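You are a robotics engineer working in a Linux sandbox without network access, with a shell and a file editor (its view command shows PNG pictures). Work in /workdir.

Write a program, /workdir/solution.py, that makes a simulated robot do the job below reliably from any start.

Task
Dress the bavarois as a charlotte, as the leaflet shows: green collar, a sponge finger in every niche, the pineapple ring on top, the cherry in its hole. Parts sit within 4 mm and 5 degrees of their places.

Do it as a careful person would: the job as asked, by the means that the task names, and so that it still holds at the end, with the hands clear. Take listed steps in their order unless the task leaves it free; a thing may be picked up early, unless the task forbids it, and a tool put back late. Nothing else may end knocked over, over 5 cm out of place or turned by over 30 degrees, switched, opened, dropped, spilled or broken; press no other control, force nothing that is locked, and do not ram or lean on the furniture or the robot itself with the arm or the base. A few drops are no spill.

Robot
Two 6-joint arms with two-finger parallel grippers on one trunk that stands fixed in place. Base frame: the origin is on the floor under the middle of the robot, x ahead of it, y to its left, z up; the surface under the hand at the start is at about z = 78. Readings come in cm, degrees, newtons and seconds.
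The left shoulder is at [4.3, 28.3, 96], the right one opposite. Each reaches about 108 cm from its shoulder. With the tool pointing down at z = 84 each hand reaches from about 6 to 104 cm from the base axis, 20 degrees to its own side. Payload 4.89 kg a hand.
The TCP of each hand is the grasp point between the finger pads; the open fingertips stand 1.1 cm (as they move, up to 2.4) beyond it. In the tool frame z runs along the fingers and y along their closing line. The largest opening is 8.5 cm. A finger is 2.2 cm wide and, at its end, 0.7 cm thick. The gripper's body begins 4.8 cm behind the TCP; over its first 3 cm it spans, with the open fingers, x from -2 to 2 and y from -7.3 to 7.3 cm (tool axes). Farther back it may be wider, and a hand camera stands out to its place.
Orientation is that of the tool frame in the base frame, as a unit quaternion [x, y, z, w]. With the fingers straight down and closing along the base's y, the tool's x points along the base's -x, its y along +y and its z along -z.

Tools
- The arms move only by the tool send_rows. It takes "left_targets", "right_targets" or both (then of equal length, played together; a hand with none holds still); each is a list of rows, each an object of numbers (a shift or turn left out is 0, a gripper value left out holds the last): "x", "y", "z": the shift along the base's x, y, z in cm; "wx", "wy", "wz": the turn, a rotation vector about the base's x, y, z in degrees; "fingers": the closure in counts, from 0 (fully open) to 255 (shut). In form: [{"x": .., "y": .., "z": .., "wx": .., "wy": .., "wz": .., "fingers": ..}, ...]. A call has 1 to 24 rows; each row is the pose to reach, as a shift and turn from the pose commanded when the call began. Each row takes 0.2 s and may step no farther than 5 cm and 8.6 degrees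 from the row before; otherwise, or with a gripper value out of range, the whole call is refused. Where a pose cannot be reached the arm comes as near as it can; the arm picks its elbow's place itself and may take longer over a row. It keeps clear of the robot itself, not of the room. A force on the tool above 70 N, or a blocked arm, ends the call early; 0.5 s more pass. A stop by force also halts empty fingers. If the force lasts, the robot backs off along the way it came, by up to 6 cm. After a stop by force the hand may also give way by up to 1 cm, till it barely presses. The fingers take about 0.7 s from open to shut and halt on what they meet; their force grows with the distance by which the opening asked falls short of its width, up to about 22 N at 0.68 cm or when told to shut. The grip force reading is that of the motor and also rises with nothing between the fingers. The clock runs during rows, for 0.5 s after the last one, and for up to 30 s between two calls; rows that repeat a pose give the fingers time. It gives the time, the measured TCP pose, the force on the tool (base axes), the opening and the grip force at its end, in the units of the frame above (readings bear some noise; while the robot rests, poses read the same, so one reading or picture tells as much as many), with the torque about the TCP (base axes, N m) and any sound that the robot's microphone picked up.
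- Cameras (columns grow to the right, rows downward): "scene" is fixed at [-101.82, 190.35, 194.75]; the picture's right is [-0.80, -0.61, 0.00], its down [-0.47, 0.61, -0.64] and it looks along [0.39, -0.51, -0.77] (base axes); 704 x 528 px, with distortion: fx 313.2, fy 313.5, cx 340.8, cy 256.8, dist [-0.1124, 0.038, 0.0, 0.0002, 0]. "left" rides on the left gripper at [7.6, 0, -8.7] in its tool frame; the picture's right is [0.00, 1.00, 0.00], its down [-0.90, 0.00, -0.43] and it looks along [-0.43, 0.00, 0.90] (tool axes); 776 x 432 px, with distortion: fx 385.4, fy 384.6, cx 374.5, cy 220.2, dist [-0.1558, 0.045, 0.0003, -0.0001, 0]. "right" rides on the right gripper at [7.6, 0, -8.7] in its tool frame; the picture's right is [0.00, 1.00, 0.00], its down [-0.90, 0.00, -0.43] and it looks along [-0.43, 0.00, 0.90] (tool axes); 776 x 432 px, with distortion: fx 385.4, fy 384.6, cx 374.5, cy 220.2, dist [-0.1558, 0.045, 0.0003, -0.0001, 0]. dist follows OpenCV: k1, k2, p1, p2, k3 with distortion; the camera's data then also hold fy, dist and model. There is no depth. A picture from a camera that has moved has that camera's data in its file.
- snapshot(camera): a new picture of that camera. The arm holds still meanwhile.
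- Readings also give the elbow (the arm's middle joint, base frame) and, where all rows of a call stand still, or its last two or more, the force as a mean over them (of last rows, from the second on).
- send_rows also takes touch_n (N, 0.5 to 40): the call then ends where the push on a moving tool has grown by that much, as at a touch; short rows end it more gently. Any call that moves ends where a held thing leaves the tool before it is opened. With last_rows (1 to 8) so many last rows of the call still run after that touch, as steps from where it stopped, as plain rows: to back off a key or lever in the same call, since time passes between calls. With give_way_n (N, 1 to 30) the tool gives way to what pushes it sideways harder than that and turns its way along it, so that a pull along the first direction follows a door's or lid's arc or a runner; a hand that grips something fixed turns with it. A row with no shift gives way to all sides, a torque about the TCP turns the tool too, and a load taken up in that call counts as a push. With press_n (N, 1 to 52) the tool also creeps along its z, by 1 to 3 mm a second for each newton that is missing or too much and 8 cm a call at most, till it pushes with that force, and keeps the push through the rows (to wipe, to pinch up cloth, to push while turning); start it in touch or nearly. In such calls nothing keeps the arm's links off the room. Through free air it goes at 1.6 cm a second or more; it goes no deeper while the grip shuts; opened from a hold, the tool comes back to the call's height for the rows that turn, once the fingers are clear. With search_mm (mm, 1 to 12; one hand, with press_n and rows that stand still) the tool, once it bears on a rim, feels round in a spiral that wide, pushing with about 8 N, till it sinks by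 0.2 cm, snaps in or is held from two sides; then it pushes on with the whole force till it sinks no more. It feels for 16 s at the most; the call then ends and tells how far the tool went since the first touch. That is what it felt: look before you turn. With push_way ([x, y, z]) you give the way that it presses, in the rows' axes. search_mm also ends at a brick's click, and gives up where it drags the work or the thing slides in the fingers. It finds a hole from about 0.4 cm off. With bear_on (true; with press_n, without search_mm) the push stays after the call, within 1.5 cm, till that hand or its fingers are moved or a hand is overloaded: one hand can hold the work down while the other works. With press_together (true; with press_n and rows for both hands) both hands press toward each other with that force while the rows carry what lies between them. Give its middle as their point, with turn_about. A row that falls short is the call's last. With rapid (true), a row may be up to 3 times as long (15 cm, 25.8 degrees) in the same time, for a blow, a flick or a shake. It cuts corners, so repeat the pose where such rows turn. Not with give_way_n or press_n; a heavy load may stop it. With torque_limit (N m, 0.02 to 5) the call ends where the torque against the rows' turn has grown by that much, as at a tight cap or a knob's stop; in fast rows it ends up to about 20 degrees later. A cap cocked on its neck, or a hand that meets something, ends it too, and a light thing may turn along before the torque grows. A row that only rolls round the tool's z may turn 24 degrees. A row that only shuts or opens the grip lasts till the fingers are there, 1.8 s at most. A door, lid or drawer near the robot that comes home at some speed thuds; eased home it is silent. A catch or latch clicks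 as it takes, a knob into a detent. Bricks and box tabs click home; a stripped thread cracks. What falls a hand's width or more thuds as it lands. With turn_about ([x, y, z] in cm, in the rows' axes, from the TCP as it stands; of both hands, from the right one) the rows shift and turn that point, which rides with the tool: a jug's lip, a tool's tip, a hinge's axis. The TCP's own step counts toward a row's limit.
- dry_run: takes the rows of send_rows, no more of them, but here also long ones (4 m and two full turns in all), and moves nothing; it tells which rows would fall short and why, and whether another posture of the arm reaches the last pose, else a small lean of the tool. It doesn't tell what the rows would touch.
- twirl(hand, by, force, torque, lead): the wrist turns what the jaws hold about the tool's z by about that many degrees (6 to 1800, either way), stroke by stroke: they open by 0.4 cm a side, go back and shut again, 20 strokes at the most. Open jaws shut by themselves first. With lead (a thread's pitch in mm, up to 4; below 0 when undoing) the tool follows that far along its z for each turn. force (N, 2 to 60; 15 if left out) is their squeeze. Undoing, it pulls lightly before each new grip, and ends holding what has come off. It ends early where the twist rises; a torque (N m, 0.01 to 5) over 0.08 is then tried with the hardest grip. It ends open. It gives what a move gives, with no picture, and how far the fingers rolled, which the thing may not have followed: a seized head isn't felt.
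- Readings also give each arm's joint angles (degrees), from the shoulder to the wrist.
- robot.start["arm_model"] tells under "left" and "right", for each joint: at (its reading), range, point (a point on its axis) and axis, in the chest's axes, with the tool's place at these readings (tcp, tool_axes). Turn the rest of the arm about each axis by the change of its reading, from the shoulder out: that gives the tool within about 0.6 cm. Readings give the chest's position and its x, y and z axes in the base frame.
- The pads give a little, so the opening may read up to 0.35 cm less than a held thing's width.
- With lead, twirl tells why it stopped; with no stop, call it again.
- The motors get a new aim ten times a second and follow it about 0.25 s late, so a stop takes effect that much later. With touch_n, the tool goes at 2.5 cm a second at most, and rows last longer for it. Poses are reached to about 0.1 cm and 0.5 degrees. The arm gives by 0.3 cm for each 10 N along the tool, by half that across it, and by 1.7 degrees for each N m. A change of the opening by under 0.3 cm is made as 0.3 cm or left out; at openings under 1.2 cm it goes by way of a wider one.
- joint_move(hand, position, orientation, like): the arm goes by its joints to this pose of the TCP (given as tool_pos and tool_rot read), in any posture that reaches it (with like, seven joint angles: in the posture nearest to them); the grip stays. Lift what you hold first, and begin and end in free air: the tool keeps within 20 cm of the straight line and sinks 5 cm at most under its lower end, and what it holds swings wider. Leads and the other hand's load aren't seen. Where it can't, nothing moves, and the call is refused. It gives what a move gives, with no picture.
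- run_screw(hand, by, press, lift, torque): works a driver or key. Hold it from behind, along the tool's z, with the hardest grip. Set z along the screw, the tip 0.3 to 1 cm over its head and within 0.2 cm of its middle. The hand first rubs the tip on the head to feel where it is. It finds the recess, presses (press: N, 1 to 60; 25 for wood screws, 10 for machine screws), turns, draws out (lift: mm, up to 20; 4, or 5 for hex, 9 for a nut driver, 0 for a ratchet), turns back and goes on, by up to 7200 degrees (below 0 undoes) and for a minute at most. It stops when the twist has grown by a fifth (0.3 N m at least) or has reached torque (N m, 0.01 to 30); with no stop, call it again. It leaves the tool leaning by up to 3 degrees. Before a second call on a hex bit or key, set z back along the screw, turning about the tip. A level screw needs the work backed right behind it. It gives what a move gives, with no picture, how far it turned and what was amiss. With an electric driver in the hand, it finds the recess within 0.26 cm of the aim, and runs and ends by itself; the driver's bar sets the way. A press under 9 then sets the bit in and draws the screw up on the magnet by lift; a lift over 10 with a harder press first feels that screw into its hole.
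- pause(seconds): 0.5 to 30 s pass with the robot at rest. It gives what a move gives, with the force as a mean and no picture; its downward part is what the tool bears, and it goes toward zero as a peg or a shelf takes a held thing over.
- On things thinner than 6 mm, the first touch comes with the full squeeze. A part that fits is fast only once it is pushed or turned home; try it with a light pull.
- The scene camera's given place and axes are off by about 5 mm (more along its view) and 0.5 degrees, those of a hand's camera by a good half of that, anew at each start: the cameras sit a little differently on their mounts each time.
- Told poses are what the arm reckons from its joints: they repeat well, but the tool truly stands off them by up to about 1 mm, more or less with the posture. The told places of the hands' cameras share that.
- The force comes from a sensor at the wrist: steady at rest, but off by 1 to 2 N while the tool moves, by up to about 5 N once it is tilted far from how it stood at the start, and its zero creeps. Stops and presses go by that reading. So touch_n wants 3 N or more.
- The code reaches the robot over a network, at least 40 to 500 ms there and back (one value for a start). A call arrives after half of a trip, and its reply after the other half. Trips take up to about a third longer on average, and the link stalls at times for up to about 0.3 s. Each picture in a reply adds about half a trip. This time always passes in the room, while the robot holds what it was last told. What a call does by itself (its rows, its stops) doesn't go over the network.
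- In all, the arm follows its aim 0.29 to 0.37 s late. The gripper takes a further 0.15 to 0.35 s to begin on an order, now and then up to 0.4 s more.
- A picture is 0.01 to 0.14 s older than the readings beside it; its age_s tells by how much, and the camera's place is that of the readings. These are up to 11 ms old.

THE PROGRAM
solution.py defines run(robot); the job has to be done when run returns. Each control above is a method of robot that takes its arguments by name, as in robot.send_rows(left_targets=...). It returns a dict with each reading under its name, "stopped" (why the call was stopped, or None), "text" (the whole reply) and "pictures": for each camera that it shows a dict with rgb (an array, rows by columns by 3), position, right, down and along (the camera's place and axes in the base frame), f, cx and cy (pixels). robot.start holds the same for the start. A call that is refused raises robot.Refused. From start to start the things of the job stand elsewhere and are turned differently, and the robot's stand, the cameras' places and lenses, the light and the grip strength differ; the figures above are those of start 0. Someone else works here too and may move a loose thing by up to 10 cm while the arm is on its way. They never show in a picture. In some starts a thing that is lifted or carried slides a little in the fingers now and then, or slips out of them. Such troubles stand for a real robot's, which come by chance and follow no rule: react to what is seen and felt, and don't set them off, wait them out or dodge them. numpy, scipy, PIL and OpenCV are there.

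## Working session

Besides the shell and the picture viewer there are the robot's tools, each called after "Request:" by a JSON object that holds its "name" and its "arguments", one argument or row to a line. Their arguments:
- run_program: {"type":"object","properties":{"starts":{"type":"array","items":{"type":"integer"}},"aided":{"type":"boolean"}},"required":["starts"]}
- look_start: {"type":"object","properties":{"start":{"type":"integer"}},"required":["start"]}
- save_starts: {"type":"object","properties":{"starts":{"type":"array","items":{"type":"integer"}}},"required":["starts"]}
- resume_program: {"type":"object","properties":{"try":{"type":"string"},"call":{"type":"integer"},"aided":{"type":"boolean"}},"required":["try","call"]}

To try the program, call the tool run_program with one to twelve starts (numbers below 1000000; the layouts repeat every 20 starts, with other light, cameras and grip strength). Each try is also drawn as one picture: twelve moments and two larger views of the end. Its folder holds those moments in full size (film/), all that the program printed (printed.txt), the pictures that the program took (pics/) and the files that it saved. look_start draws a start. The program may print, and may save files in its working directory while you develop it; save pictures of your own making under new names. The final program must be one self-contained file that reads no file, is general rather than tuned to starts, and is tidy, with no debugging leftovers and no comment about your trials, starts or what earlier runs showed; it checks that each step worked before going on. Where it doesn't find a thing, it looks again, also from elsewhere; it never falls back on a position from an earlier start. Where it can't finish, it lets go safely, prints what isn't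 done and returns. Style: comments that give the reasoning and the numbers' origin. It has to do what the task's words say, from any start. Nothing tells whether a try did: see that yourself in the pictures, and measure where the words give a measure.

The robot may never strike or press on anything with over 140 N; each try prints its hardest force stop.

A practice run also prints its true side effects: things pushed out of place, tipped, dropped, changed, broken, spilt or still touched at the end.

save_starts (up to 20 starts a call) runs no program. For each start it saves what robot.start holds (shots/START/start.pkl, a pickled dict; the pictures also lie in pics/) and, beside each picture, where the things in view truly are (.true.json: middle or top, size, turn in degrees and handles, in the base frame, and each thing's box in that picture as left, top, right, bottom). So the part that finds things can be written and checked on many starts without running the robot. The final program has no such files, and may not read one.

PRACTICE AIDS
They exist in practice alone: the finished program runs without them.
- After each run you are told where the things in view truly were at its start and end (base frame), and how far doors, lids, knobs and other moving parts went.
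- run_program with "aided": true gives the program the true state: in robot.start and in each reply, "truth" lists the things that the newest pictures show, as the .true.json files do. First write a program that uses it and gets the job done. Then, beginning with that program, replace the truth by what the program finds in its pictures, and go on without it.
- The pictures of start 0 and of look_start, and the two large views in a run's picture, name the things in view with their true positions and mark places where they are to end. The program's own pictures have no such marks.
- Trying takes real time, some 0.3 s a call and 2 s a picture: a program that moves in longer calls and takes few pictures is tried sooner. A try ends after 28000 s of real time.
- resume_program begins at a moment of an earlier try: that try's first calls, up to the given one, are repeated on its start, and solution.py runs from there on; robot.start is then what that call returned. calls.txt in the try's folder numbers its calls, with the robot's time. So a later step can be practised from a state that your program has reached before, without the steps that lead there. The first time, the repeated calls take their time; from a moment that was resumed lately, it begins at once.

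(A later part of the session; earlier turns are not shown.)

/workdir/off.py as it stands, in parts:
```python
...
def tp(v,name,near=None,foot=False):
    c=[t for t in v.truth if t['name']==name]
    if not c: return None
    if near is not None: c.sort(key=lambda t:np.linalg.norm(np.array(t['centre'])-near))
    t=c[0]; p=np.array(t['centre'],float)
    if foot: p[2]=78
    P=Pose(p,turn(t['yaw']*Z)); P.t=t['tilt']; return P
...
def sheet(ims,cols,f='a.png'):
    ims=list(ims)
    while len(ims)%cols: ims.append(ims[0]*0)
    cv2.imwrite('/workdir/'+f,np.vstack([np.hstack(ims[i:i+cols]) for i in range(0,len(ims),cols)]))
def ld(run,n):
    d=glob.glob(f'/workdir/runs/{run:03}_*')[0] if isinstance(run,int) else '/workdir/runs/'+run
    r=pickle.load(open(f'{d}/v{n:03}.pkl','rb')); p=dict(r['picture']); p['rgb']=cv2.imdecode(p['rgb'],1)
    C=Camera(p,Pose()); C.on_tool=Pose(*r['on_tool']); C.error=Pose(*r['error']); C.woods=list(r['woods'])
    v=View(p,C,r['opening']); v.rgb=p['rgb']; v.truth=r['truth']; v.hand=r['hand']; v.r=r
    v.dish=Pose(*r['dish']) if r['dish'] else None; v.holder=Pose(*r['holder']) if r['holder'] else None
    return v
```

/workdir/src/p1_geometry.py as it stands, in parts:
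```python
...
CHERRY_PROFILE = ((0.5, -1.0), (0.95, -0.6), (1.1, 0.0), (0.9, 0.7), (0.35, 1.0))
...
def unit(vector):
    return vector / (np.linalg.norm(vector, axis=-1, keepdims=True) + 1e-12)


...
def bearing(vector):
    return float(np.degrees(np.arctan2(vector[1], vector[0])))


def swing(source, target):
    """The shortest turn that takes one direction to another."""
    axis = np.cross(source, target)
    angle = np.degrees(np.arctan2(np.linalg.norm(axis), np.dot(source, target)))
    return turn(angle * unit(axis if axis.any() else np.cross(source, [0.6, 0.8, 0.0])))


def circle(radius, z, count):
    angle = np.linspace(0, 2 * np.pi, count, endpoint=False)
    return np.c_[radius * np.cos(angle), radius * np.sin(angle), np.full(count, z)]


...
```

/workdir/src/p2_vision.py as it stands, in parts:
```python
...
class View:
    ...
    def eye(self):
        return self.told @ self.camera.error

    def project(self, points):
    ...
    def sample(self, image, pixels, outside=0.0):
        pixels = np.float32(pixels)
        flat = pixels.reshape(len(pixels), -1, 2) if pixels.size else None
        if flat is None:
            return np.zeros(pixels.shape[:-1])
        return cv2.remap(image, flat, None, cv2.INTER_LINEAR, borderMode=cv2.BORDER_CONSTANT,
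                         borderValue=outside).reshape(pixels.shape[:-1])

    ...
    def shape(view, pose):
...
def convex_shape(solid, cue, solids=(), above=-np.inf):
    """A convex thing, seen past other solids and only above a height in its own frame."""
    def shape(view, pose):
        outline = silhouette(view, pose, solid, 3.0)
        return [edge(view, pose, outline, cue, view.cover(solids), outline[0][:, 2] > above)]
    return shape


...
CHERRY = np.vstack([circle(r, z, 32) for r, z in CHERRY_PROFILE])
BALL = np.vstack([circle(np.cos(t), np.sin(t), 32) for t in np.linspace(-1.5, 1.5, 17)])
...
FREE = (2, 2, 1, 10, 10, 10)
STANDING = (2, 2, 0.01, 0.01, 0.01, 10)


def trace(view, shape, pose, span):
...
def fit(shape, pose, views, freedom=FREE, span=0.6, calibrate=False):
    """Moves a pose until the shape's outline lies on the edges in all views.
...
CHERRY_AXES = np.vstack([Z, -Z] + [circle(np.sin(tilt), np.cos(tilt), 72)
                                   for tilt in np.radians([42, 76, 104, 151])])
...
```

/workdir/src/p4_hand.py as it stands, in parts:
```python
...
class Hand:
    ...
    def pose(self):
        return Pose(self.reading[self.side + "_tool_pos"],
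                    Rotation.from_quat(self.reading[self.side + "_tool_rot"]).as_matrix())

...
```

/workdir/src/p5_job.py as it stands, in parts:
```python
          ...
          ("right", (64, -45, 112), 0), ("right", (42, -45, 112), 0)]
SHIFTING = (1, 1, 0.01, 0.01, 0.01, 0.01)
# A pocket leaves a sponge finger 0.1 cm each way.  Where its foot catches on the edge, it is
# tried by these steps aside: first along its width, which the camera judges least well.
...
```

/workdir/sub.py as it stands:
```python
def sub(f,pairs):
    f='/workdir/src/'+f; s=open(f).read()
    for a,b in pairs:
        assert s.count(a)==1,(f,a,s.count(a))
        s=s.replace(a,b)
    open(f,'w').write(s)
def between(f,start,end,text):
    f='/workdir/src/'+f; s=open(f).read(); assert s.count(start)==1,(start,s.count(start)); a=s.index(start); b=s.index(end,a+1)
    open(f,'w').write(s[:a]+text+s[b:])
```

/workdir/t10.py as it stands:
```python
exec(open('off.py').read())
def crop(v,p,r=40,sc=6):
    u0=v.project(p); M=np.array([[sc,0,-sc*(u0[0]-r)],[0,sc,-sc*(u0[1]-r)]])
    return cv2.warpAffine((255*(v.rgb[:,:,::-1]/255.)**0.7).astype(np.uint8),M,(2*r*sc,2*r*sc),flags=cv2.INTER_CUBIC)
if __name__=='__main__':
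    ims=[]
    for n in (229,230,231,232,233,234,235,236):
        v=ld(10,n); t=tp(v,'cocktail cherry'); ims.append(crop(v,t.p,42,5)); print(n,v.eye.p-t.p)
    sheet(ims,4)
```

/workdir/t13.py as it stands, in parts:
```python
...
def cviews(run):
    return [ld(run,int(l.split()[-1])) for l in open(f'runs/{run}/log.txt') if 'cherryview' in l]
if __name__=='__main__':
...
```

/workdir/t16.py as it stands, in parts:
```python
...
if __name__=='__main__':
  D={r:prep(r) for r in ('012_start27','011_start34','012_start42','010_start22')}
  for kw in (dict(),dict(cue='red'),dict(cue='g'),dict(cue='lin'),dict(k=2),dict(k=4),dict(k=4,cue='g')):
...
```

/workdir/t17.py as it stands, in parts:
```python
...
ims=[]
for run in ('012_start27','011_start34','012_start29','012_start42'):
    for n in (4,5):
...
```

```bash
cd /workdir && cat > t18.py <<'E'
exec(open('t10.py').read().split('if __name')[0])
def sets(pattern='runs/013_*'):
    out=[]
    for d in sorted(glob.glob(pattern)):
        L=open(d+'/log.txt').read().split('\n'); run=os.path.basename(d); cur=None
        for l in L:
            if 'cherryset' in l:
                n=int(l.split()[-1]); cur=(run,[n-2,n-1,n]); out.append(cur)
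            if 'cherryview' in l and cur: cur[1].append(int(l.split()[-1]))
    return out
def load(s):
    vs=[ld(s[0],n) for n in s[1]]; t=[tp(v,'cocktail cherry') for v in vs]; t=[x for x in t if x][0]
    return vs,t
if __name__=='__main__':
    ims=[]
    for s in sets():
        if (s[0][-2:],s[1][-1]) in (('49',38),('62',72),('46',43),('54',56)):
            vs,t=load(s); print(s,t.t)
            ims+=[crop(v,t.p,37,3) for v in vs]+[np.zeros((222,222,3),np.uint8)]*(8-len(vs))
    sheet(ims,8)
E
python t18.py
```

```text
('013_start46', [36, 37, 38, 39, 40, 41, 42, 43]) 0
('013_start49', [31, 32, 33, 34, 35, 36, 37, 38]) 104
('013_start54', [49, 50, 51, 52, 53, 54, 55, 56]) 42
('013_start62', [65, 66, 67, 68, 69, 70, 71, 72]) 42
```

View /workdir/a.png

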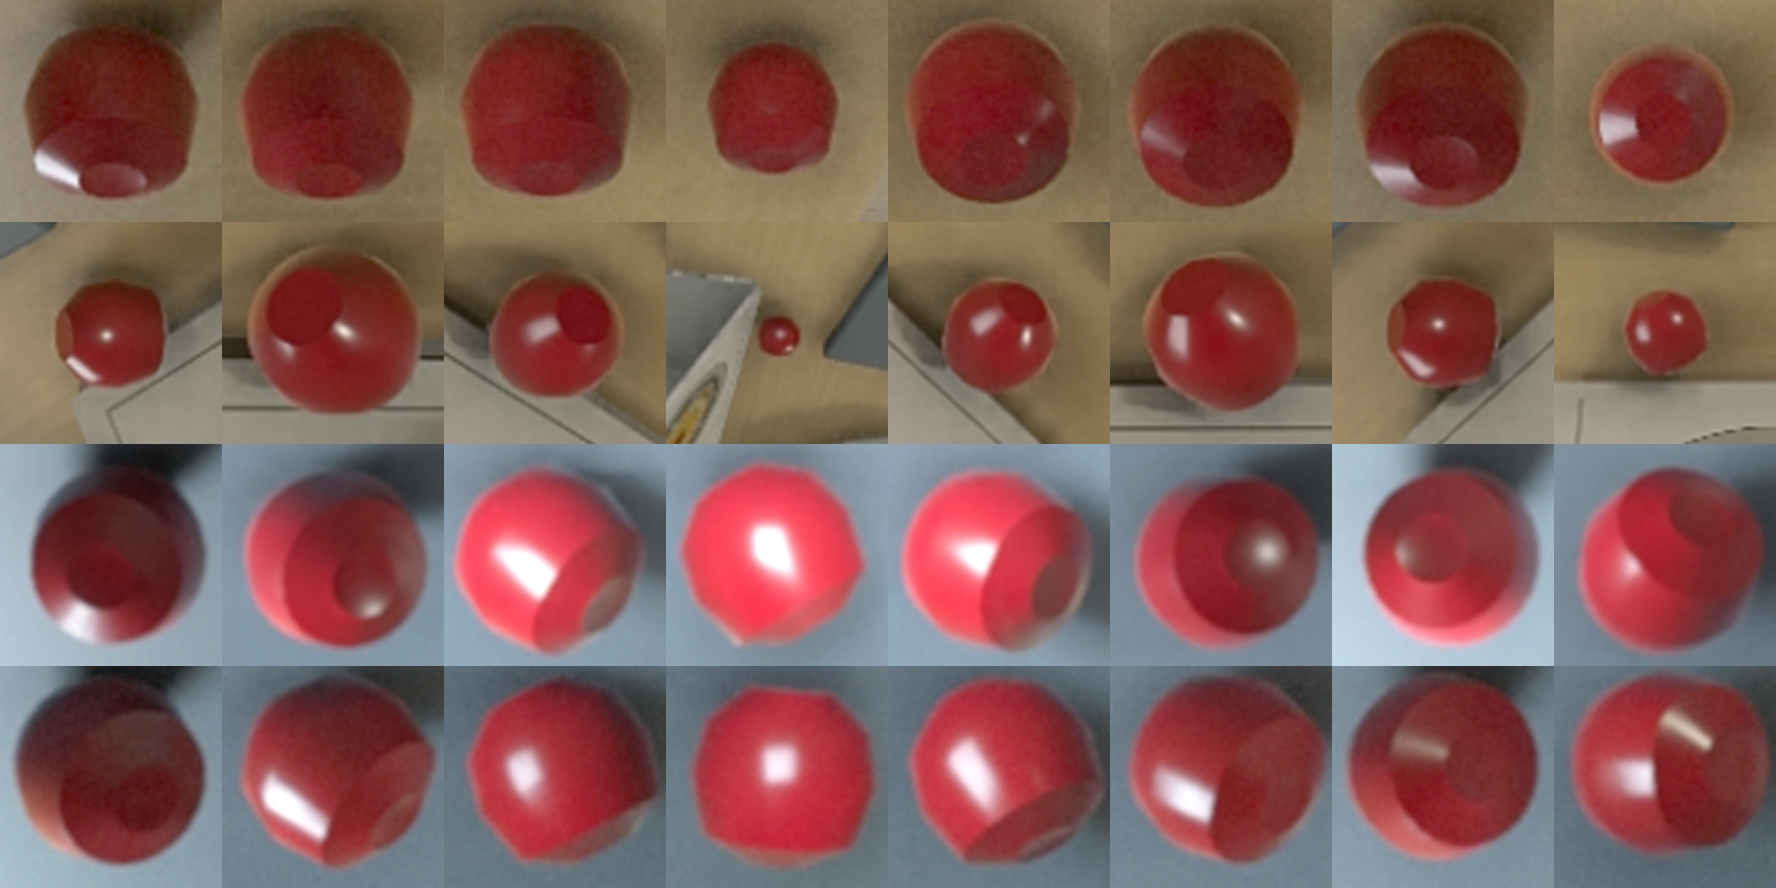

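```bash
cd /workdir && cat > t19.py <<'E'
exec(open('t18.py').read().split("if __name__=='__main__':\n    ims=[]\n    for s")[0])
def cviews(run): return [int(l.split()[-1]) for l in open(f'runs/{run}/log.txt') if 'cherryview' in l]
SH=convex_shape(BALL,'red')
def patchset(vs,t):
    P=fit(SH,t,vs,FREE,0.6).pose; out=[]
    for v in vs:
        c=fit(SH,P,[v],SHIFTING,0.3).pose.p; d=np.linalg.norm(v.eye.p-c)
        B=swing(Z,unit(v.eye.p-c))
        g=np.arange(-40,41)*0.035
        pts=c+g[None,:,None]*B[:,0]+g[:,None,None]*B[:,1]
        px=v.project(pts)
        out.append(dict(B=B,d=d,c=c,im=np.dstack([v.sample(m,px) for m in (v.light,v.a,v.b)]),rgb=cv2.remap(v.rgb,np.float32(px),None,cv2.INTER_CUBIC)))
    return out
if __name__=='__main__':
    S=sets('runs/01[3-9]_*')+[(r,cviews(r)) for r in ('012_start27','011_start34','012_start42','010_start22')]
    D=[]
    for s in S:
        vs,t=load(s)
        if t.p[2]>82: continue
        D.append((s[0][-2:]+'/%d'%s[1][-1],t.t,patchset(vs,t))); print(D[-1][:2],[round(p['d']) for p in D[-1][2]])
    pickle.dump(D,open('cherry.pkl','wb'))
E
python t19.py
```

```text
Traceback (most recent call last):
  File "/workdir/t19.py", line 20, in <module>
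    D.append((s[0][-2:]+'/%d'%s[1][-1],t.t,patchset(vs,t))); print(D[-1][:2],[round(p['d']) for p in D[-1][2]])
                                           ~~~~~~~~^^^^^^
  File "/workdir/t19.py", line 7, in patchset
    c=fit(SH,P,[v],SHIFTING,0.3).pose.p; d=np.linalg.norm(v.eye.p-c)
                   ^^^^^^^^
NameError: name 'SHIFTING' is not defined
```

```bash
cd /workdir && python - <<'E'
exec(open('sub.py').read())
sub('p5_job.py',[("SHIFTING = (1, 1, 0.01, 0.01, 0.01, 0.01)\n","")])
sub('p2_vision.py',[("STANDING = (2, 2, 0.01, 0.01, 0.01, 10)\n","STANDING = (2, 2, 0.01, 0.01, 0.01, 10)\nSHIFTING = (1, 1, 0.01, 0.01, 0.01, 0.01)\n")])
E
python t19.py
```

```text
('46/43', 0) [14, 14, 14, 19, 14, 14, 14, 17]
('46/61', 104) [14, 14, 14, 14, 14, 14, 14, 14]
('46/74', 0) [14, 14, 14, 14, 14, 14, 14, 14]
('49/38', 104) [22, 15, 19, 58, 22, 16, 22, 30]
('49/56', 180) [15, 15, 15, 15, 15, 15, 15, 15]
('49/69', 104) [15, 15, 14, 14, 15, 15, 15, 15]
('49/82', 42) [15, 14, 14, 14, 14, 14, 15, 15]
('49/95', 0) [15, 15, 15, 15, 15, 15, 15, 15]
('54/38', 104) [14, 14, 14, 14, 14, 14, 14, 14]
('54/56', 42) [14, 14, 14, 14, 14, 14, 14, 14]
('54/69', 0) [14, 14, 14, 14, 14, 14, 14, 14]
('58/44', 0) [18, 14, 19, 52, 22, 15, 21, 29]
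('62/41', 180) [13, 13, 13, 13, 13, 13, 13, 13]
('62/59', 104) [13, 13, 13, 13, 13, 13, 13, 13]
('62/72', 42) [13, 13, 13, 13, 13, 13, 13, 13]
('62/85', 42) [13, 13, 13, 13, 13, 13, 13, 13]
('62/98', 0) [13, 13, 13, 13, 13, 13, 13, 13]
('27/28', 0) [24, 33, 17, 14, 17, 32]
('34/94', 104) [14, 14, 14, 14, 14, 14]
('42/28', 180) [14, 14, 14, 14, 14, 14]
('22/234', 180) [14, 14, 14, 14, 14, 14]
```

```bash
cd /workdir && cat > t20.py <<'E'
exec(open('off.py').read())
D=pickle.load(open('cherry.pkl','rb')); AX=CHERRY_AXES; TILT=np.round(np.degrees(np.arccos(AX[:,2])))
PX=0.035
def samp(im,xy):
    m=np.float32(xy/PX+40); return cv2.remap(np.float32(im),m.reshape(len(m),-1,2),None,cv2.INTER_LINEAR).reshape(xy.shape[:-1]+im.shape[2:])
def crease(P,AX=AX,CRE=((0.5,-1.0),(0.36,1.0),(0.9,0.7)),rim=0.93,d=2.5,w=(1,1.0,0.0),arc=2,sat=2.0,N=36,vis0=0.0,mode='tanh',sh=1.2):
    A=AX@P['B']; u=unit(np.cross(A,[0.6,0.8,0.01])); v=np.cross(A,u); ring=circle(1,0,N)
    out=u[:,None]*ring[:,:1]+v[:,None]*ring[:,1:2]; im=P['im']*w; res=[]
    pix=max(P['d']/385,PX)
    for r,z in CRE:
        rel=r*out+z*A[:,None]; xy=rel[...,:2]/(1-rel[...,2:]/P['d'])
        t=np.roll(xy,-1,1)-np.roll(xy,1,1); L=np.linalg.norm(t,axis=-1)/2/pix; t=unit(t); n=t[...,::-1]*(1,-1)
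        vis=(rel[...,2]>vis0)&(np.linalg.norm(xy,axis=-1)<rim)
        def T(n,t):
            f=lambda s:sum(samp(im,xy+pix*(s*n+k*t)) for k in (-arc,0,arc))/3
            return np.linalg.norm((f(sh)-f(-sh))*1-(f(sh+d)-f(-sh-d))*sh/(sh+d),axis=-1)
        a,b=T(n,t),T(t,n); noise=np.median(b[vis])*sat
        e=np.tanh(a/noise) if mode=='tanh' else np.log1p((a/noise)**2)
        base=np.mean((np.tanh(b/noise) if mode=='tanh' else np.log1p((b/noise)**2))[vis])
        res.append(np.sum((e-base)*vis*L,1))
    return np.array(res)
def report(name,f,sub=None,verbose=False,ref=None):
    ms=[];txt=''
    for k,(n,tilt,Ps) in enumerate(D):
        Q=Ps if sub is None or len(Ps)<8 else [Ps[i] for i in sub]
        s=sum(f(P) for P in Q); ok=TILT==tilt
        if ref is not None: ok=AX@ref[k]>np.cos(np.radians(15))
        i=np.argmax(np.where(ok,s,-1e9)); far=AX@AX[i]<np.cos(np.radians(20)); j=np.argmax(np.where(far,s,-1e9))
        m=(s[i]-s[j])/(s[i]-np.median(s)); ms.append(m)
        if verbose: print('  ',n,tilt,'az %.0f'%bearing(AX[i]),'%.1f'%s[i],'rival %.0f/%.0f %.1f'%(TILT[j],bearing(AX[j]),s[j]),'margin %.2f'%m)
    ms=np.array(ms); print(name,sub,'fails',int((ms<0).sum()),'min %.2f mean %.2f'%(ms.min(),ms.mean()),np.sort(ms)[:5],[D[i][0] for i in np.argsort(ms)[:3]])
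if __name__=='__main__':
    report('base',lambda P:crease(P).sum(0),verbose=True)
    for sub in ((0,1,2),(4,5,6),(0,2,7)): report('base',lambda P:crease(P).sum(0),sub)
E
time python t20.py
```

```text
   46/43 0 az 0 195.2 rival 42/150 95.0 margin 0.57
   46/61 104 az -90 101.0 rival 42/175 82.6 margin 0.22
   46/74 0 az 0 270.8 rival 42/-145 78.9 margin 0.76
   49/38 104 az 20 77.5 rival 42/-135 89.1 margin -0.18
   49/56 180 az -180 96.6 rival 0/0 141.3 margin -0.56
   49/69 104 az 75 124.9 rival 76/-105 98.5 margin 0.26
   49/82 42 az 80 160.5 rival 42/-160 104.4 margin 0.40
   49/95 0 az 0 296.4 rival 42/165 84.5 margin 0.78
   54/38 104 az -170 137.8 rival 42/-135 117.2 margin 0.17
   54/56 42 az 150 316.0 rival 42/-160 119.1 margin 0.67
   54/69 0 az 0 300.8 rival 180/-180 125.3 margin 0.64
   58/44 0 az 0 108.6 rival 42/-150 72.0 margin 0.40
   62/41 180 az -180 132.2 rival 0/0 122.1 margin 0.08
   62/59 104 az 85 112.9 rival 42/135 102.9 margin 0.10
   62/72 42 az 100 202.1 rival 151/60 92.9 margin 0.60
   62/85 42 az -135 317.2 rival 42/-85 147.7 margin 0.57
   62/98 0 az 0 259.6 rival 42/170 101.8 margin 0.67
   27/28 0 az 0 81.8 rival 42/-145 55.3 margin 0.38
   34/94 104 az -170 70.0 rival 42/-130 83.2 margin -0.23
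   42/28 180 az -180 125.9 rival 0/0 145.5 margin -0.18
   22/234 180 az -180 110.5 rival 0/0 84.4 margin 0.26
base None fails 4 min -0.56 mean 0.30 [-0.56 -0.23 -0.18 -0.18  0.08] ['49/56', '34/94', '49/38']
base (0, 1, 2) fails 4 min -4.91 mean 0.03 [-4.91 -1.08 -0.23 -0.18  0.04] ['49/56', '62/41', '34/94']
base (4, 5, 6) fails 9 min -1.07 mean 0.04 [-1.07 -0.9  -0.63 -0.55 -0.5 ] ['62/59', '49/38', '46/61']
base (0, 2, 7) fails 5 min -0.29 mean 0.28 [-0.29 -0.23 -0.2  -0.18 -0.03] ['49/56', '34/94', '49/38']
real	0m6.964s
user	0m6.660s
sys	0m0.408s
```

```bash
cd /workdir && cat > t21.py <<'E'
exec(open('t20.py').read().split("if __name__")[0])
# mean appearance in (polar angle) for known poses: crease geometry
def ax(t,a): return np.array([[np.sin(np.radians(t))*np.cos(np.radians(a)),np.sin(np.radians(t))*np.sin(np.radians(a)),np.cos(np.radians(t))]])
def sc(P,A,r,z):
    big=np.vstack([A,AX[::8]]); return crease(P,big,((r,z),))[0][0]
for name,tilt,rs,zs in (('shoulder',0,np.arange(0.82,0.97,0.02),np.arange(0.6,0.79,0.03)),('dimple',0,np.arange(0.3,0.47,0.02),np.arange(0.91,1.09,0.03)),('foot',180,np.arange(0.42,0.59,0.02),-np.arange(0.91,1.09,0.03))):
    Ps=[P for n,t,Q in D if t==tilt for P in Q if P['d']<16]
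    print(name,rs)
    for z in zs: print('%.2f'%z,np.array([sum(sc(P,ax(tilt,0),r,z) for P in Ps) for r in rs]).round())
E
time python t21.py
```

```text
shoulder [0.82 0.84 0.86 0.88 0.9  0.92 0.94 0.96]
0.60 [687. 708. 727. 695. 650. 560. 381. 236.]
0.63 [677. 675. 716. 700. 651. 591. 455. 323.]
0.66 [641. 648. 696. 739. 704. 603. 488. 374.]
0.69 [576. 529. 624. 738. 790. 676. 518. 447.]
0.72 [515. 441. 486. 585. 705. 755. 690. 514.]
0.75 [524. 376. 413. 455. 515. 623. 692. 664.]
0.78 [506. 412. 395. 370. 386. 455. 527. 616.]
dimple [0.3  0.32 0.34 0.36 0.38 0.4  0.42 0.44 0.46]
0.91 [514. 515. 596. 654. 659. 617. 582. 544. 520.]
0.94 [418. 504. 585. 681. 712. 705. 590. 449. 456.]
0.97 [415. 459. 550. 642. 693. 693. 619. 541. 445.]
1.00 [391. 451. 503. 586. 617. 590. 572. 556. 532.]
1.03 [411. 434. 466. 487. 491. 506. 507. 500. 519.]
1.06 [396. 443. 455. 421. 408. 426. 429. 432. 456.]
1.09 [344. 369. 399. 419. 421. 393. 373. 355. 392.]
foot [0.42 0.44 0.46 0.48 0.5  0.52 0.54 0.56 0.58]
-0.91 [431. 457. 490. 483. 487. 467. 377. 292. 334.]
-0.94 [391. 398. 451. 450. 464. 450. 373. 291. 355.]
-0.97 [338. 388. 452. 442. 424. 415. 362. 276. 358.]
-1.00 [311. 352. 459. 494. 456. 363. 331. 260. 341.]
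-1.03 [270. 318. 427. 479. 496. 440. 322. 253. 304.]
-1.06 [210. 273. 382. 445. 468. 459. 386. 287. 331.]
-1.09 [186. 189. 317. 390. 421. 419. 395. 337. 376.]
real	0m8.593s
user	0m8.666s
sys	0m0.051s
```

```bash
cd /workdir && cat > t22.py <<'E'
exec(open('t20.py').read().split("if __name__")[0])
REF={'46/61':-90,'49/38':10,'49/69':78,'49/82':80,'54/38':-173,'54/56':150,'62/59':85,'62/72':100,'62/85':-135,'34/94':-172}
def ax(t,a): return np.array([np.sin(np.radians(t))*np.cos(np.radians(a)),np.sin(np.radians(t))*np.sin(np.radians(a)),np.cos(np.radians(t))])
ref=[ax(t,REF.get(n,0)) for n,t,_ in D]
def crease2(P,AX=AX,CRE=((0.49,-1.0),(0.38,0.97),(0.9,0.7)),rim=0.88,w=(1,1.0,0.0),arc=2,N=32,vis0=0.0,p=2,eps=0.3,span=4,cut=0.98,tol=0.8):
    A=AX@P['B']; u=unit(np.cross(A,[0.6,0.8,0.01])); v=np.cross(A,u); ring=circle(1,0,N)
    out=u[:,None]*ring[:,:1]+v[:,None]*ring[:,1:2]; im=P['im']*w; res=[]
    pix=max(P['d']/385,PX); steps=np.arange(-span-1,span+1.1,1.0)
    for r,z in CRE:
        rel=r*out+z*A[:,None]; xy=rel[...,:2]/(1-rel[...,2:]/P['d'])
        t=np.roll(xy,-1,1)-np.roll(xy,1,1); L=np.linalg.norm(t,axis=-1)/2/pix; t=unit(t); n=t[...,::-1]*(1,-1)
        vis=(rel[...,2]>vis0)&(np.linalg.norm(xy,axis=-1)<rim)
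        line=xy[:,:,None]+pix*n[:,:,None]*steps[:,None]
        prof=sum(samp(im,line+pix*k*t[:,:,None]) for k in (-arc,0,arc))
        g=prof[:,:,2:]-prof[:,:,:-2]; ok=np.linalg.norm(line[:,:,1:-1],axis=-1)<cut
        g=g-np.sum(g*ok[...,None],2,keepdims=True)/np.maximum(ok.sum(2),1)[...,None,None]
        e=np.linalg.norm(g,axis=-1)**p*ok; k=np.exp(-0.5*(steps[1:-1]/tol)**2)*ok
        share=(e*k).sum(2)/(k.sum(2)+1e-9)/(e.sum(2)/np.maximum(ok.sum(2),1)+1e-12)
        res.append(np.sum(np.log(eps+(1-eps)*share)*vis*L,1))
    return np.array(res)
if __name__=='__main__':
    report('base',lambda P:crease2(P).sum(0),verbose=True,ref=ref)
    for kw in (dict(p=4),dict(eps=0.1),dict(eps=0.6),dict(span=6),dict(arc=3.5),dict(w=(1,0,0)),dict(w=(1,2,0)),dict(rim=0.8),dict(rim=0.95),dict(tol=0.5),dict(tol=1.2)):
        report(kw,lambda P:crease2(P,**kw).sum(0),ref=ref)
E
time python t22.py
```

```text
   46/43 0 az 0 94.9 rival 104/135 -30.5 margin 0.66
   46/61 104 az -90 43.6 rival 76/35 -58.1 margin 0.56
   46/74 0 az 0 192.6 rival 104/135 -29.6 margin 0.72
   49/38 104 az 25 5.6 rival 104/-30 -47.3 margin 0.45
   49/56 180 az -180 18.8 rival 151/-145 -64.8 margin 0.46
   49/69 104 az 75 58.3 rival 104/-100 -43.5 margin 0.46
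   49/82 42 az 75 38.9 rival 104/20 -64.2 margin 0.53
   49/95 0 az 0 204.8 rival 104/-85 -38.0 margin 0.72
   54/38 104 az -170 -81.0 rival 151/-175 -84.7 margin 0.03
   54/56 42 az 145 -50.9 rival 76/25 -84.8 margin 0.23
   54/69 0 az 0 -39.9 rival 180/-180 -66.4 margin 0.18
   58/44 0 az 0 38.5 rival 180/-180 -2.9 margin 0.36
   62/41 180 az -180 -17.8 rival 76/35 -64.0 margin 0.30
   62/59 104 az 85 9.2 rival 104/-95 -71.2 margin 0.47
   62/72 42 az 95 -40.0 rival 76/30 -74.1 margin 0.27
   62/85 42 az -135 -16.5 rival 104/-35 -52.4 margin 0.23
   62/98 0 az 0 -38.5 rival 104/135 -54.7 margin 0.14
   27/28 0 az 0 -100.2 rival 180/-180 -20.1 margin 4.91
   34/94 104 az -170 -21.3 rival 76/5 -29.6 margin 0.06
   42/28 180 az -180 93.9 rival 76/50 -50.3 margin 0.70
   22/234 180 az -180 41.9 rival 76/50 -52.5 margin 0.57
base None fails 0 min 0.03 mean 0.62 [0.03 0.06 0.14 0.18 0.23] ['54/38', '34/94', '62/98']
{'p': 4} None fails 1 min -0.06 mean 0.59 [-0.06  0.06  0.09  0.21  0.21] ['54/38', '34/94', '54/56']
{'eps': 0.1} None fails 0 min 0.04 mean 0.60 [0.04 0.06 0.08 0.15 0.18] ['54/38', '34/94', '62/98']
{'eps': 0.6} None fails 0 min 0.03 mean 0.68 [0.03 0.08 0.21 0.22 0.29] ['54/38', '34/94', '54/69']
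{'span': 6} None fails 1 min -1.86 mean 0.46 [-1.86  0.29  0.3   0.45  0.45] ['27/28', '34/94', '54/38']
{'arc': 3.5} None fails 0 min 0.04 mean 0.65 [0.04 0.07 0.16 0.17 0.2 ] ['54/38', '34/94', '54/56']
{'w': (1, 0, 0)} None fails 2 min -91.03 mean -3.90 [-91.03  -0.07   0.12   0.19   0.26] ['27/28', '54/38', '34/94']
{'w': (1, 2, 0)} None fails 3 min -0.17 mean 0.45 [-0.17 -0.11 -0.02  0.02  0.05] ['54/69', '62/98', '54/38']
{'rim': 0.8} None fails 1 min -0.25 mean 0.54 [-0.25  0.01  0.04  0.12  0.17] ['54/38', '62/72', '34/94']
{'rim': 0.95} None fails 2 min -0.10 mean 0.53 [-0.1  -0.02  0.07  0.07  0.07] ['54/69', '54/38', '34/94']
{'tol': 0.5} None fails 2 min -0.07 mean 0.48 [-0.07 -0.    0.07  0.07  0.11] ['54/38', '62/98', '34/94']
{'tol': 1.2} None fails 0 min 0.01 mean 1.15 [0.01 0.07 0.2  0.21 0.21] ['54/38', '34/94', '54/56']
real	1m51.325s
user	1m42.703s
sys	0m15.282s
```

```bash
cd /workdir && cat > t23.py <<'E'
exec(open('t22.py').read().split("if __name__=='__main__':\n    report")[0])
def show(P,a,sc=2.7):
    im=cv2.resize((255*(P['rgb'][:,:,::-1]/255.)**0.7).astype(np.uint8),None,fx=sc,fy=sc,interpolation=cv2.INTER_CUBIC)
    A=a@P['B']; R=swing(Z,A); px=lambda rel:(rel[:,:2]/(1-rel[:,2:]/P['d'])/PX+40.5)*sc-0.5
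    for r,z in ((0.49,-1.0),(0.38,0.97),(0.9,0.7)):
        rel=circle(r,z,14)@R.T
        for u in px(rel[rel[:,2]>0]): cv2.circle(im,tuple(np.int32(np.round(u))),1,(0,255,0),-1)
    h=cv2.convexHull(np.float32(px(CHERRY@R.T)))
    for u in h[::2,0]: cv2.circle(im,tuple(np.int32(np.round(u))),1,(255,255,0),-1)
    return im
ims=[]
for k,(n,t,Q) in enumerate(D):
    if n in('54/38','54/69','62/98','27/28','34/94','62/72'):
        r=[show(P,ref[k]) for P in Q]; ims+=r+[r[0]*0]*(8-len(r))
sheet(ims,8)
E
python t23.py
```

```text
(no output)
```

View /workdir/a.png

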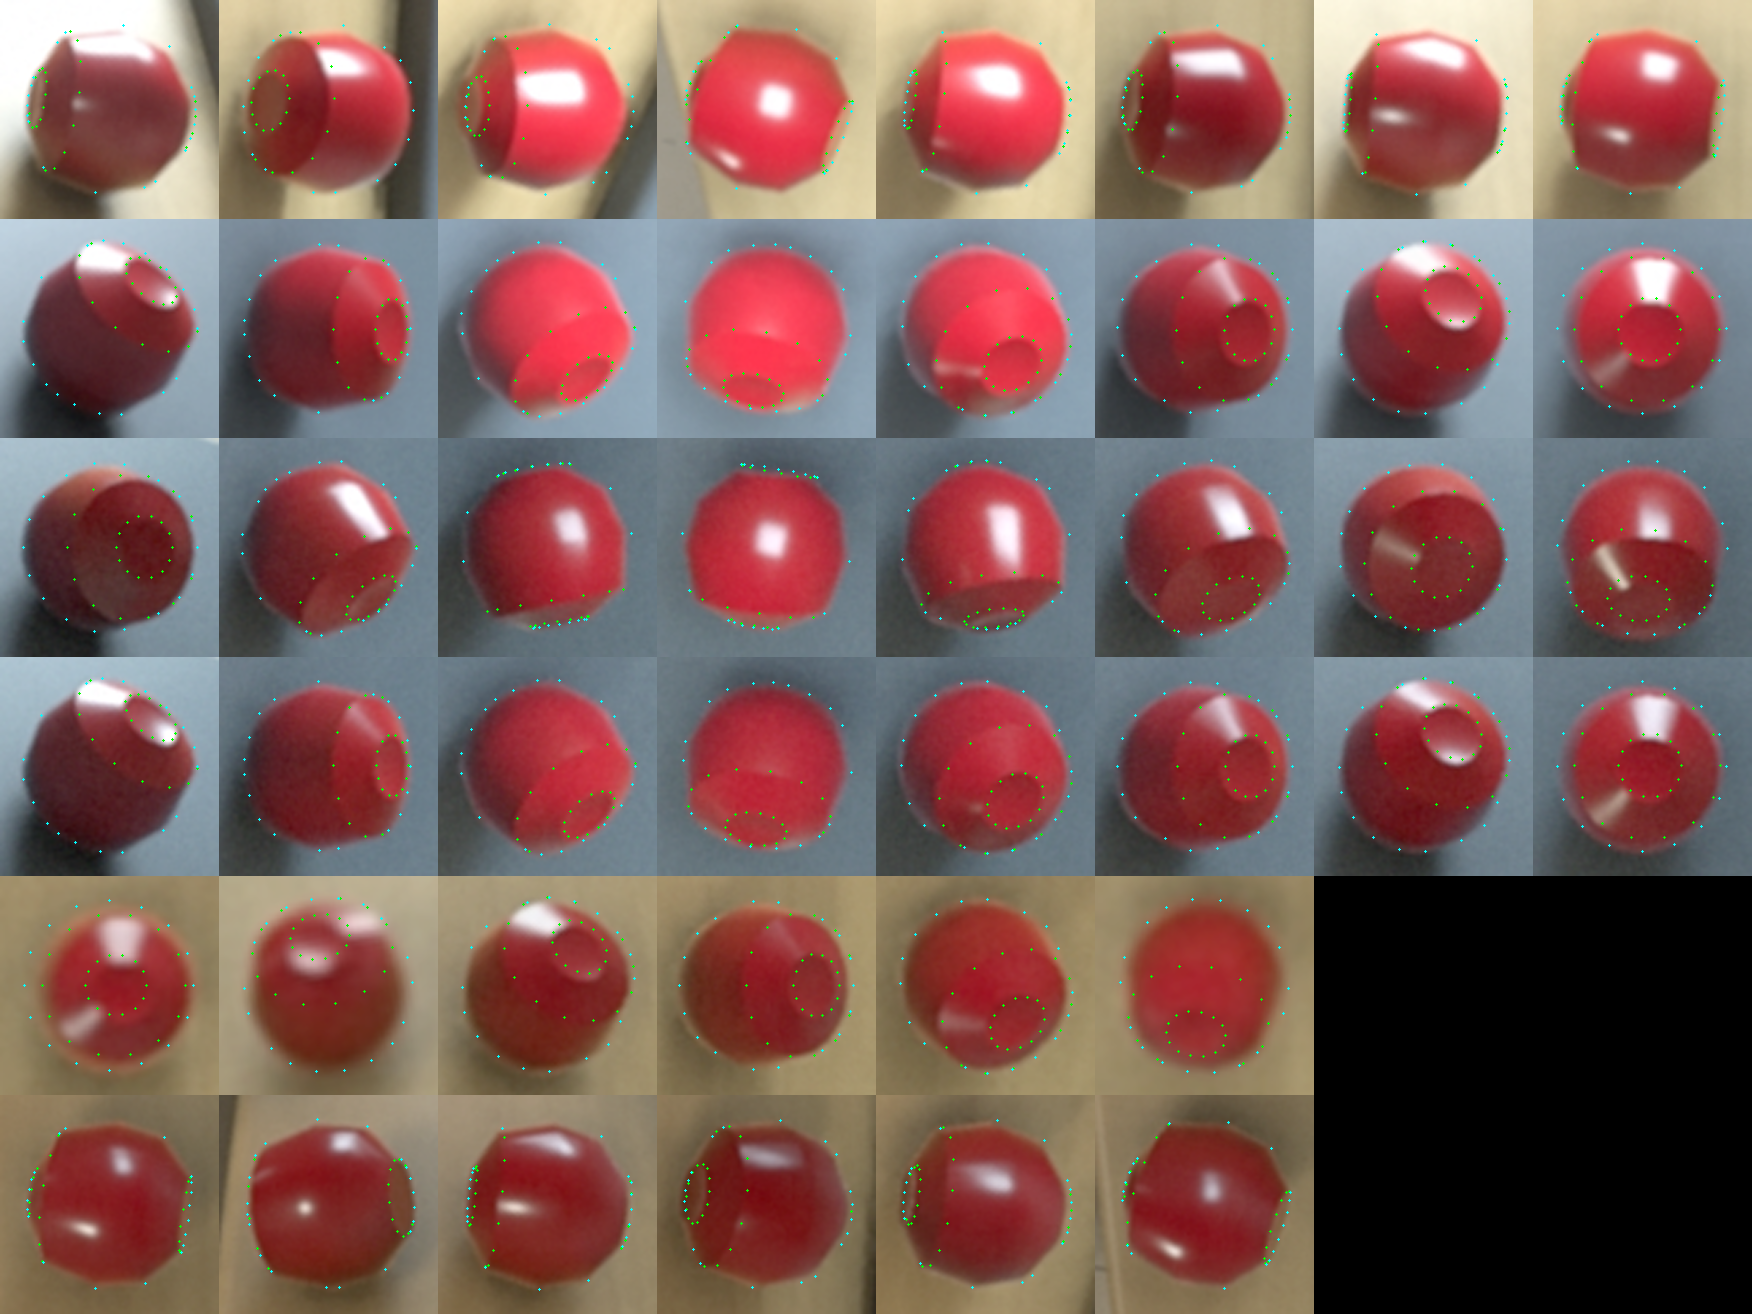

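```bash
cd /workdir && cat > t24.py <<'E'
exec(open('t22.py').read().split("if __name__=='__main__':\n    report")[0])
K=12
def maps(P,sn=0.8,st=2.0,win=3.0,eps=0.3,w=(1,1,0.5),p=2,floor=0.0):
    k=max(P['d']/385/PX,1); y,x=np.mgrid[-12:13,-12:13]/k; im=np.float32(P['im']*w); out=[]
    for a in np.arange(K)*np.pi/K:
        n=x*np.cos(a)+y*np.sin(a); t=y*np.cos(a)-x*np.sin(a)
        ker=n*np.exp(-0.5*((n/sn)**2+(t/st)**2)); ker/=np.sum(ker*n)
        e=np.linalg.norm(cv2.filter2D(im,-1,np.float32(ker)),axis=2)**p+floor**p
        ker=np.exp(-0.5*((n/win)**2+(t/st)**2)); ker/=ker.sum()
        out.append(np.log(eps+(1-eps)*e/cv2.filter2D(e,-1,np.float32(ker))))
    return np.array(out)/k**2
def lines(P,a,PROF,CRE,fac):
    R=swing(Z,a@P['B']); px=lambda rel:rel[:,:2]/(1-rel[:,2:]/P['d'])/PX+40
    h=cv2.convexHull(np.float32(px(np.vstack([circle(r,z,32) for r,z in PROF])@R.T)))[:,0]; h=np.vstack([h,h[:1]])
    run=np.r_[0,np.cumsum(np.linalg.norm(np.diff(h,axis=0),axis=1))]; m=np.linspace(0,run[-1],96,endpoint=False)
    cur=[(np.c_[np.interp(m,run,h[:,0]),np.interp(m,run,h[:,1])],np.ones(96,bool))]
    for r,z in CRE:
        rel=circle(r,z,int(80*r))@R.T; cur.append((px(rel),unit(rel)[:,2]>fac))
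    rows=[]
    for i,(u,vis) in enumerate(cur):
        t=np.roll(u,-1,0)-np.roll(u,1,0); L=np.linalg.norm(t,axis=1)/2; o=np.round((np.arctan2(t[:,1],t[:,0])+np.pi/2)/np.pi*K)%K
        rows.append(np.c_[u,o,L,np.full(len(u),i>0)][vis])
    return np.vstack(rows)
PROF0=CHERRY_PROFILE; CRE0=((0.49,-1.0),(0.38,0.97),(0.9,0.7))
def table(P,M,axes=AX,PROF=PROF0,CRE=CRE0,fac=0.5,S=3):
    Ls=P.get('L') if axes is AX and P.get('key')==(PROF,CRE,fac) else None
    if Ls is None:
        Ls=[lines(P,a,PROF,CRE,fac) for a in axes]
        if axes is AX: P['L']=Ls; P['key']=(PROF,CRE,fac)
    idx=np.repeat(np.arange(len(Ls)),[len(l) for l in Ls]); L=np.vstack(Ls); x,y,o=np.int32(np.round(L[:,:3])).T
    sh=[(i,j) for i in range(-S,S+1) for j in range(-S,S+1)]
    T=np.array([np.bincount(idx*2+np.int32(L[:,4]),M[o,np.clip(y+j,0,80),np.clip(x+i,0,80)]*L[:,3],2*len(Ls)).reshape(-1,2) for i,j in sh])
    return T,np.array([i*i+j*j for i,j in sh])
def score(P,ws=1.0,pen=1.0,fac=0.5,PROF=PROF0,CRE=CRE0,**kw):
    T,r2=table(P,maps(P,**kw),fac=fac,PROF=PROF,CRE=CRE)
    return np.max(T@(ws,1)-pen*r2[:,None],0)
if __name__=='__main__':
    report('base',score,verbose=True,ref=ref)
    for kw in (dict(ws=0),dict(ws=0.5),dict(ws=2),dict(win=2),dict(win=5),dict(w=(1,0.5,0.3)),dict(floor=0.01)):
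        report(kw,lambda P:score(P,**kw),ref=ref)
E
sed -i 's|m=(s\[i\]-s\[j\])/(s\[i\]-np.median(s))|m=(s[i]-s[j])/(s.max()-np.median(s))|' t20.py; time python t24.py
```

```text
   46/43 0 az 0 478.8 rival 104/135 165.5 margin 0.62
   46/61 104 az -90 553.8 rival 76/10 335.3 margin 0.54
   46/74 0 az 0 861.7 rival 104/-175 402.9 margin 0.68
   49/38 104 az 25 179.5 rival 151/-175 103.3 margin 0.43
   49/56 180 az -180 603.3 rival 76/30 399.1 margin 0.42
   49/69 104 az 75 535.7 rival 76/10 254.5 margin 0.63
   49/82 42 az 75 743.9 rival 151/-160 270.0 margin 0.77
   49/95 0 az 0 780.2 rival 104/-175 363.4 margin 0.67
   54/38 104 az -175 192.8 rival 76/10 -40.0 margin 0.51
   54/56 42 az 150 640.2 rival 76/25 220.5 margin 0.60
   54/69 0 az 0 647.2 rival 104/-175 268.8 margin 0.63
   58/44 0 az 0 237.4 rival 104/85 127.7 margin 0.52
   62/41 180 az -180 398.4 rival 76/25 218.6 margin 0.37
   62/59 104 az 85 406.9 rival 76/20 172.3 margin 0.54
   62/72 42 az 95 675.2 rival 104/-175 264.1 margin 0.62
   62/85 42 az -130 675.8 rival 76/0 231.2 margin 0.63
   62/98 0 az 0 711.7 rival 104/180 309.2 margin 0.64
   27/28 0 az 0 92.2 rival 104/175 77.1 margin 0.14
   34/94 104 az -170 218.1 rival 76/10 57.7 margin 0.44
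   42/28 180 az -180 307.6 rival 76/10 219.8 margin 0.30
   22/234 180 az -180 101.8 rival 104/175 92.9 margin 0.04
base None fails 0 min 0.04 mean 0.51 [0.04 0.14 0.3  0.37 0.42] ['22/234', '27/28', '42/28']
{'ws': 0} None fails 0 min 0.45 mean 0.66 [0.45 0.5  0.52 0.53 0.58] ['34/94', '46/61', '54/38']
{'ws': 0.5} None fails 0 min 0.35 mean 0.60 [0.35 0.45 0.46 0.47 0.49] ['22/234', '62/41', '34/94']
{'ws': 2} None fails 3 min -0.64 mean 0.35 [-0.64 -0.49 -0.02  0.24  0.29] ['27/28', '22/234', '42/28']
{'win': 2} None fails 2 min -0.07 mean 0.47 [-0.07 -0.04  0.21  0.34  0.37] ['27/28', '22/234', '42/28']
{'win': 5} None fails 0 min 0.09 mean 0.53 [0.09 0.31 0.37 0.38 0.43] ['22/234', '27/28', '62/41']
{'w': (1, 0.5, 0.3)} None fails 0 min 0.13 mean 0.54 [0.13 0.16 0.3  0.39 0.44] ['22/234', '27/28', '42/28']
{'floor': 0.01} None fails 0 min 0.02 mean 0.51 [0.02 0.12 0.3  0.38 0.43] ['22/234', '27/28', '42/28']
real	1m49.012s
user	1m46.343s
sys	0m1.815s
```

```bash
cd /workdir && cat > t25.py <<'E'
exec(open('t24.py').read().split("if __name__=='__main__':\n    report('base',score")[0])
for kw in (dict(),dict(fac=0.35),dict(win=5),dict(pen=0.3),dict(eps=0.6),dict(w=(1,0.5,0))):
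    C={id(P):score(P,ws=0,**kw) for _,_,Q in D for P in Q}
    for sub in (None,(0,1,2),(4,5,6),(0,2,7),(4,6,7),(0,1,2,7),(4,5,6,7),(0,3,5,7)):
        report(kw,lambda P:C[id(P)],sub,ref=ref)
E
time python t25.py
```

```text
{} None fails 0 min 0.45 mean 0.66 [0.45 0.5  0.52 0.53 0.58] ['34/94', '46/61', '54/38']
{} (0, 1, 2) fails 0 min 0.32 mean 0.57 [0.32 0.4  0.4  0.41 0.44] ['62/41', '46/61', '62/59']
{} (4, 5, 6) fails 0 min 0.08 mean 0.55 [0.08 0.11 0.27 0.39 0.42] ['62/59', '54/38', '46/61']
{} (0, 2, 7) fails 0 min 0.40 mean 0.62 [0.4  0.45 0.47 0.47 0.51] ['49/38', '34/94', '62/59']
{} (4, 6, 7) fails 0 min 0.20 mean 0.59 [0.2  0.31 0.37 0.42 0.45] ['62/59', '46/61', '49/38']
{} (0, 1, 2, 7) fails 0 min 0.43 mean 0.63 [0.43 0.44 0.45 0.48 0.5 ] ['62/59', '46/61', '34/94']
{} (4, 5, 6, 7) fails 0 min 0.26 mean 0.60 [0.26 0.3  0.39 0.43 0.45] ['62/59', '46/61', '54/38']
{} (0, 3, 5, 7) fails 0 min 0.43 mean 0.64 [0.43 0.45 0.47 0.53 0.54] ['46/61', '34/94', '49/38']
{'fac': 0.35} None fails 0 min 0.47 mean 0.64 [0.47 0.51 0.53 0.54 0.55] ['34/94', '54/38', '62/41']
{'fac': 0.35} (0, 1, 2) fails 0 min 0.24 mean 0.57 [0.24 0.38 0.4  0.41 0.43] ['62/41', '49/38', '54/38']
{'fac': 0.35} (4, 5, 6) fails 1 min -0.08 mean 0.53 [-0.08  0.23  0.26  0.43  0.47] ['62/59', '54/38', '46/61']
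{'fac': 0.35} (0, 2, 7) fails 0 min 0.38 mean 0.60 [0.38 0.38 0.47 0.48 0.52] ['49/38', '54/38', '34/94']
{'fac': 0.35} (4, 6, 7) fails 0 min 0.22 mean 0.55 [0.22 0.32 0.35 0.36 0.42] ['62/59', '46/61', '58/44']
{'fac': 0.35} (0, 1, 2, 7) fails 0 min 0.43 mean 0.62 [0.43 0.47 0.49 0.5  0.5 ] ['49/38', '34/94', '62/59']
{'fac': 0.35} (4, 5, 6, 7) fails 0 min 0.18 mean 0.57 [0.18 0.36 0.44 0.47 0.49] ['62/59', '46/61', '54/38']
{'fac': 0.35} (0, 3, 5, 7) fails 0 min 0.42 mean 0.60 [0.42 0.42 0.47 0.48 0.51] ['54/38', '49/38', '34/94']
{'win': 5} None fails 0 min 0.48 mean 0.66 [0.48 0.51 0.54 0.56 0.57] ['46/61', '62/59', '54/38']
{'win': 5} (0, 1, 2) fails 0 min 0.26 mean 0.55 [0.26 0.26 0.32 0.36 0.44] ['49/69', '46/61', '62/59']
{'win': 5} (4, 5, 6) fails 3 min -0.15 mean 0.50 [-0.15 -0.13 -0.12  0.19  0.39] ['54/38', '46/61', '62/59']
{'win': 5} (0, 2, 7) fails 0 min 0.29 mean 0.60 [0.29 0.36 0.36 0.43 0.49] ['46/61', '62/59', '49/38']
{'win': 5} (4, 6, 7) fails 0 min 0.04 mean 0.57 [0.04 0.11 0.35 0.4  0.42] ['46/61', '62/59', '49/38']
{'win': 5} (0, 1, 2, 7) fails 0 min 0.26 mean 0.60 [0.26 0.34 0.41 0.47 0.53] ['46/61', '62/59', '49/69']
{'win': 5} (4, 5, 6, 7) fails 0 min 0.13 mean 0.59 [0.13 0.17 0.35 0.42 0.44] ['46/61', '62/59', '54/38']
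{'win': 5} (0, 3, 5, 7) fails 0 min 0.43 mean 0.62 [0.43 0.48 0.48 0.49 0.53] ['62/59', '46/61', '49/69']
{'pen': 0.3} None fails 0 min 0.49 mean 0.68 [0.49 0.52 0.52 0.57 0.62] ['46/61', '34/94', '62/59']
{'pen': 0.3} (0, 1, 2) fails 0 min 0.39 mean 0.59 [0.39 0.42 0.44 0.47 0.49] ['62/41', '62/59', '49/69']
{'pen': 0.3} (4, 5, 6) fails 0 min 0.08 mean 0.57 [0.08 0.17 0.19 0.4  0.43] ['62/59', '54/38', '46/61']
{'pen': 0.3} (0, 2, 7) fails 0 min 0.39 mean 0.64 [0.39 0.44 0.46 0.51 0.52] ['46/61', '62/59', '49/38']
{'pen': 0.3} (4, 6, 7) fails 0 min 0.15 mean 0.61 [0.15 0.2  0.39 0.45 0.48] ['46/61', '62/59', '49/38']
{'pen': 0.3} (0, 1, 2, 7) fails 0 min 0.34 mean 0.64 [0.34 0.41 0.48 0.52 0.53] ['46/61', '62/59', '49/69']
{'pen': 0.3} (4, 5, 6, 7) fails 0 min 0.10 mean 0.62 [0.1  0.25 0.4  0.46 0.52] ['46/61', '62/59', '54/38']
{'pen': 0.3} (0, 3, 5, 7) fails 0 min 0.41 mean 0.65 [0.41 0.45 0.49 0.52 0.53] ['46/61', '62/59', '49/38']
{'eps': 0.6} None fails 0 min 0.42 mean 0.70 [0.42 0.52 0.56 0.56 0.6 ] ['34/94', '54/38', '46/61']
{'eps': 0.6} (0, 1, 2) fails 0 min 0.33 mean 0.59 [0.33 0.42 0.42 0.46 0.47] ['62/41', '46/61', '34/94']
{'eps': 0.6} (4, 5, 6) fails 0 min 0.10 mean 0.59 [0.1  0.13 0.3  0.41 0.42] ['54/38', '62/59', '46/61']
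{'eps': 0.6} (0, 2, 7) fails 0 min 0.41 mean 0.66 [0.41 0.42 0.52 0.55 0.55] ['49/38', '34/94', '62/59']
{'eps': 0.6} (4, 6, 7) fails 0 min 0.24 mean 0.62 [0.24 0.34 0.38 0.4  0.42] ['62/59', '49/38', '54/38']
{'eps': 0.6} (0, 1, 2, 7) fails 0 min 0.42 mean 0.66 [0.42 0.48 0.5  0.51 0.54] ['34/94', '49/38', '46/61']
{'eps': 0.6} (4, 5, 6, 7) fails 0 min 0.31 mean 0.64 [0.31 0.41 0.42 0.42 0.44] ['62/59', '54/38', '46/61']
{'eps': 0.6} (0, 3, 5, 7) fails 0 min 0.42 mean 0.67 [0.42 0.47 0.49 0.52 0.57] ['34/94', '49/38', '46/61']
{'w': (1, 0.5, 0)} None fails 0 min 0.48 mean 0.69 [0.48 0.54 0.57 0.6  0.63] ['34/94', '46/61', '62/59']
{'w': (1, 0.5, 0)} (0, 1, 2) fails 0 min 0.35 mean 0.61 [0.35 0.41 0.46 0.48 0.5 ] ['62/41', '62/59', '49/56']
{'w': (1, 0.5, 0)} (4, 5, 6) fails 0 min 0.27 mean 0.61 [0.27 0.32 0.4  0.43 0.48] ['62/59', '54/38', '46/61']
{'w': (1, 0.5, 0)} (0, 2, 7) fails 0 min 0.45 mean 0.65 [0.45 0.46 0.48 0.5  0.52] ['49/38', '62/59', '34/94']
{'w': (1, 0.5, 0)} (4, 6, 7) fails 0 min 0.34 mean 0.62 [0.34 0.37 0.38 0.38 0.48] ['46/61', '54/38', '62/59']
{'w': (1, 0.5, 0)} (0, 1, 2, 7) fails 0 min 0.41 mean 0.66 [0.41 0.48 0.49 0.53 0.56] ['62/59', '34/94', '46/61']
{'w': (1, 0.5, 0)} (4, 5, 6, 7) fails 0 min 0.34 mean 0.64 [0.34 0.44 0.45 0.46 0.48] ['46/61', '62/59', '49/38']
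{'w': (1, 0.5, 0)} (0, 3, 5, 7) fails 0 min 0.45 mean 0.66 [0.45 0.47 0.48 0.51 0.51] ['49/38', '46/61', '34/94']
real	2m13.158s
user	2m11.495s
sys	0m0.509s
```

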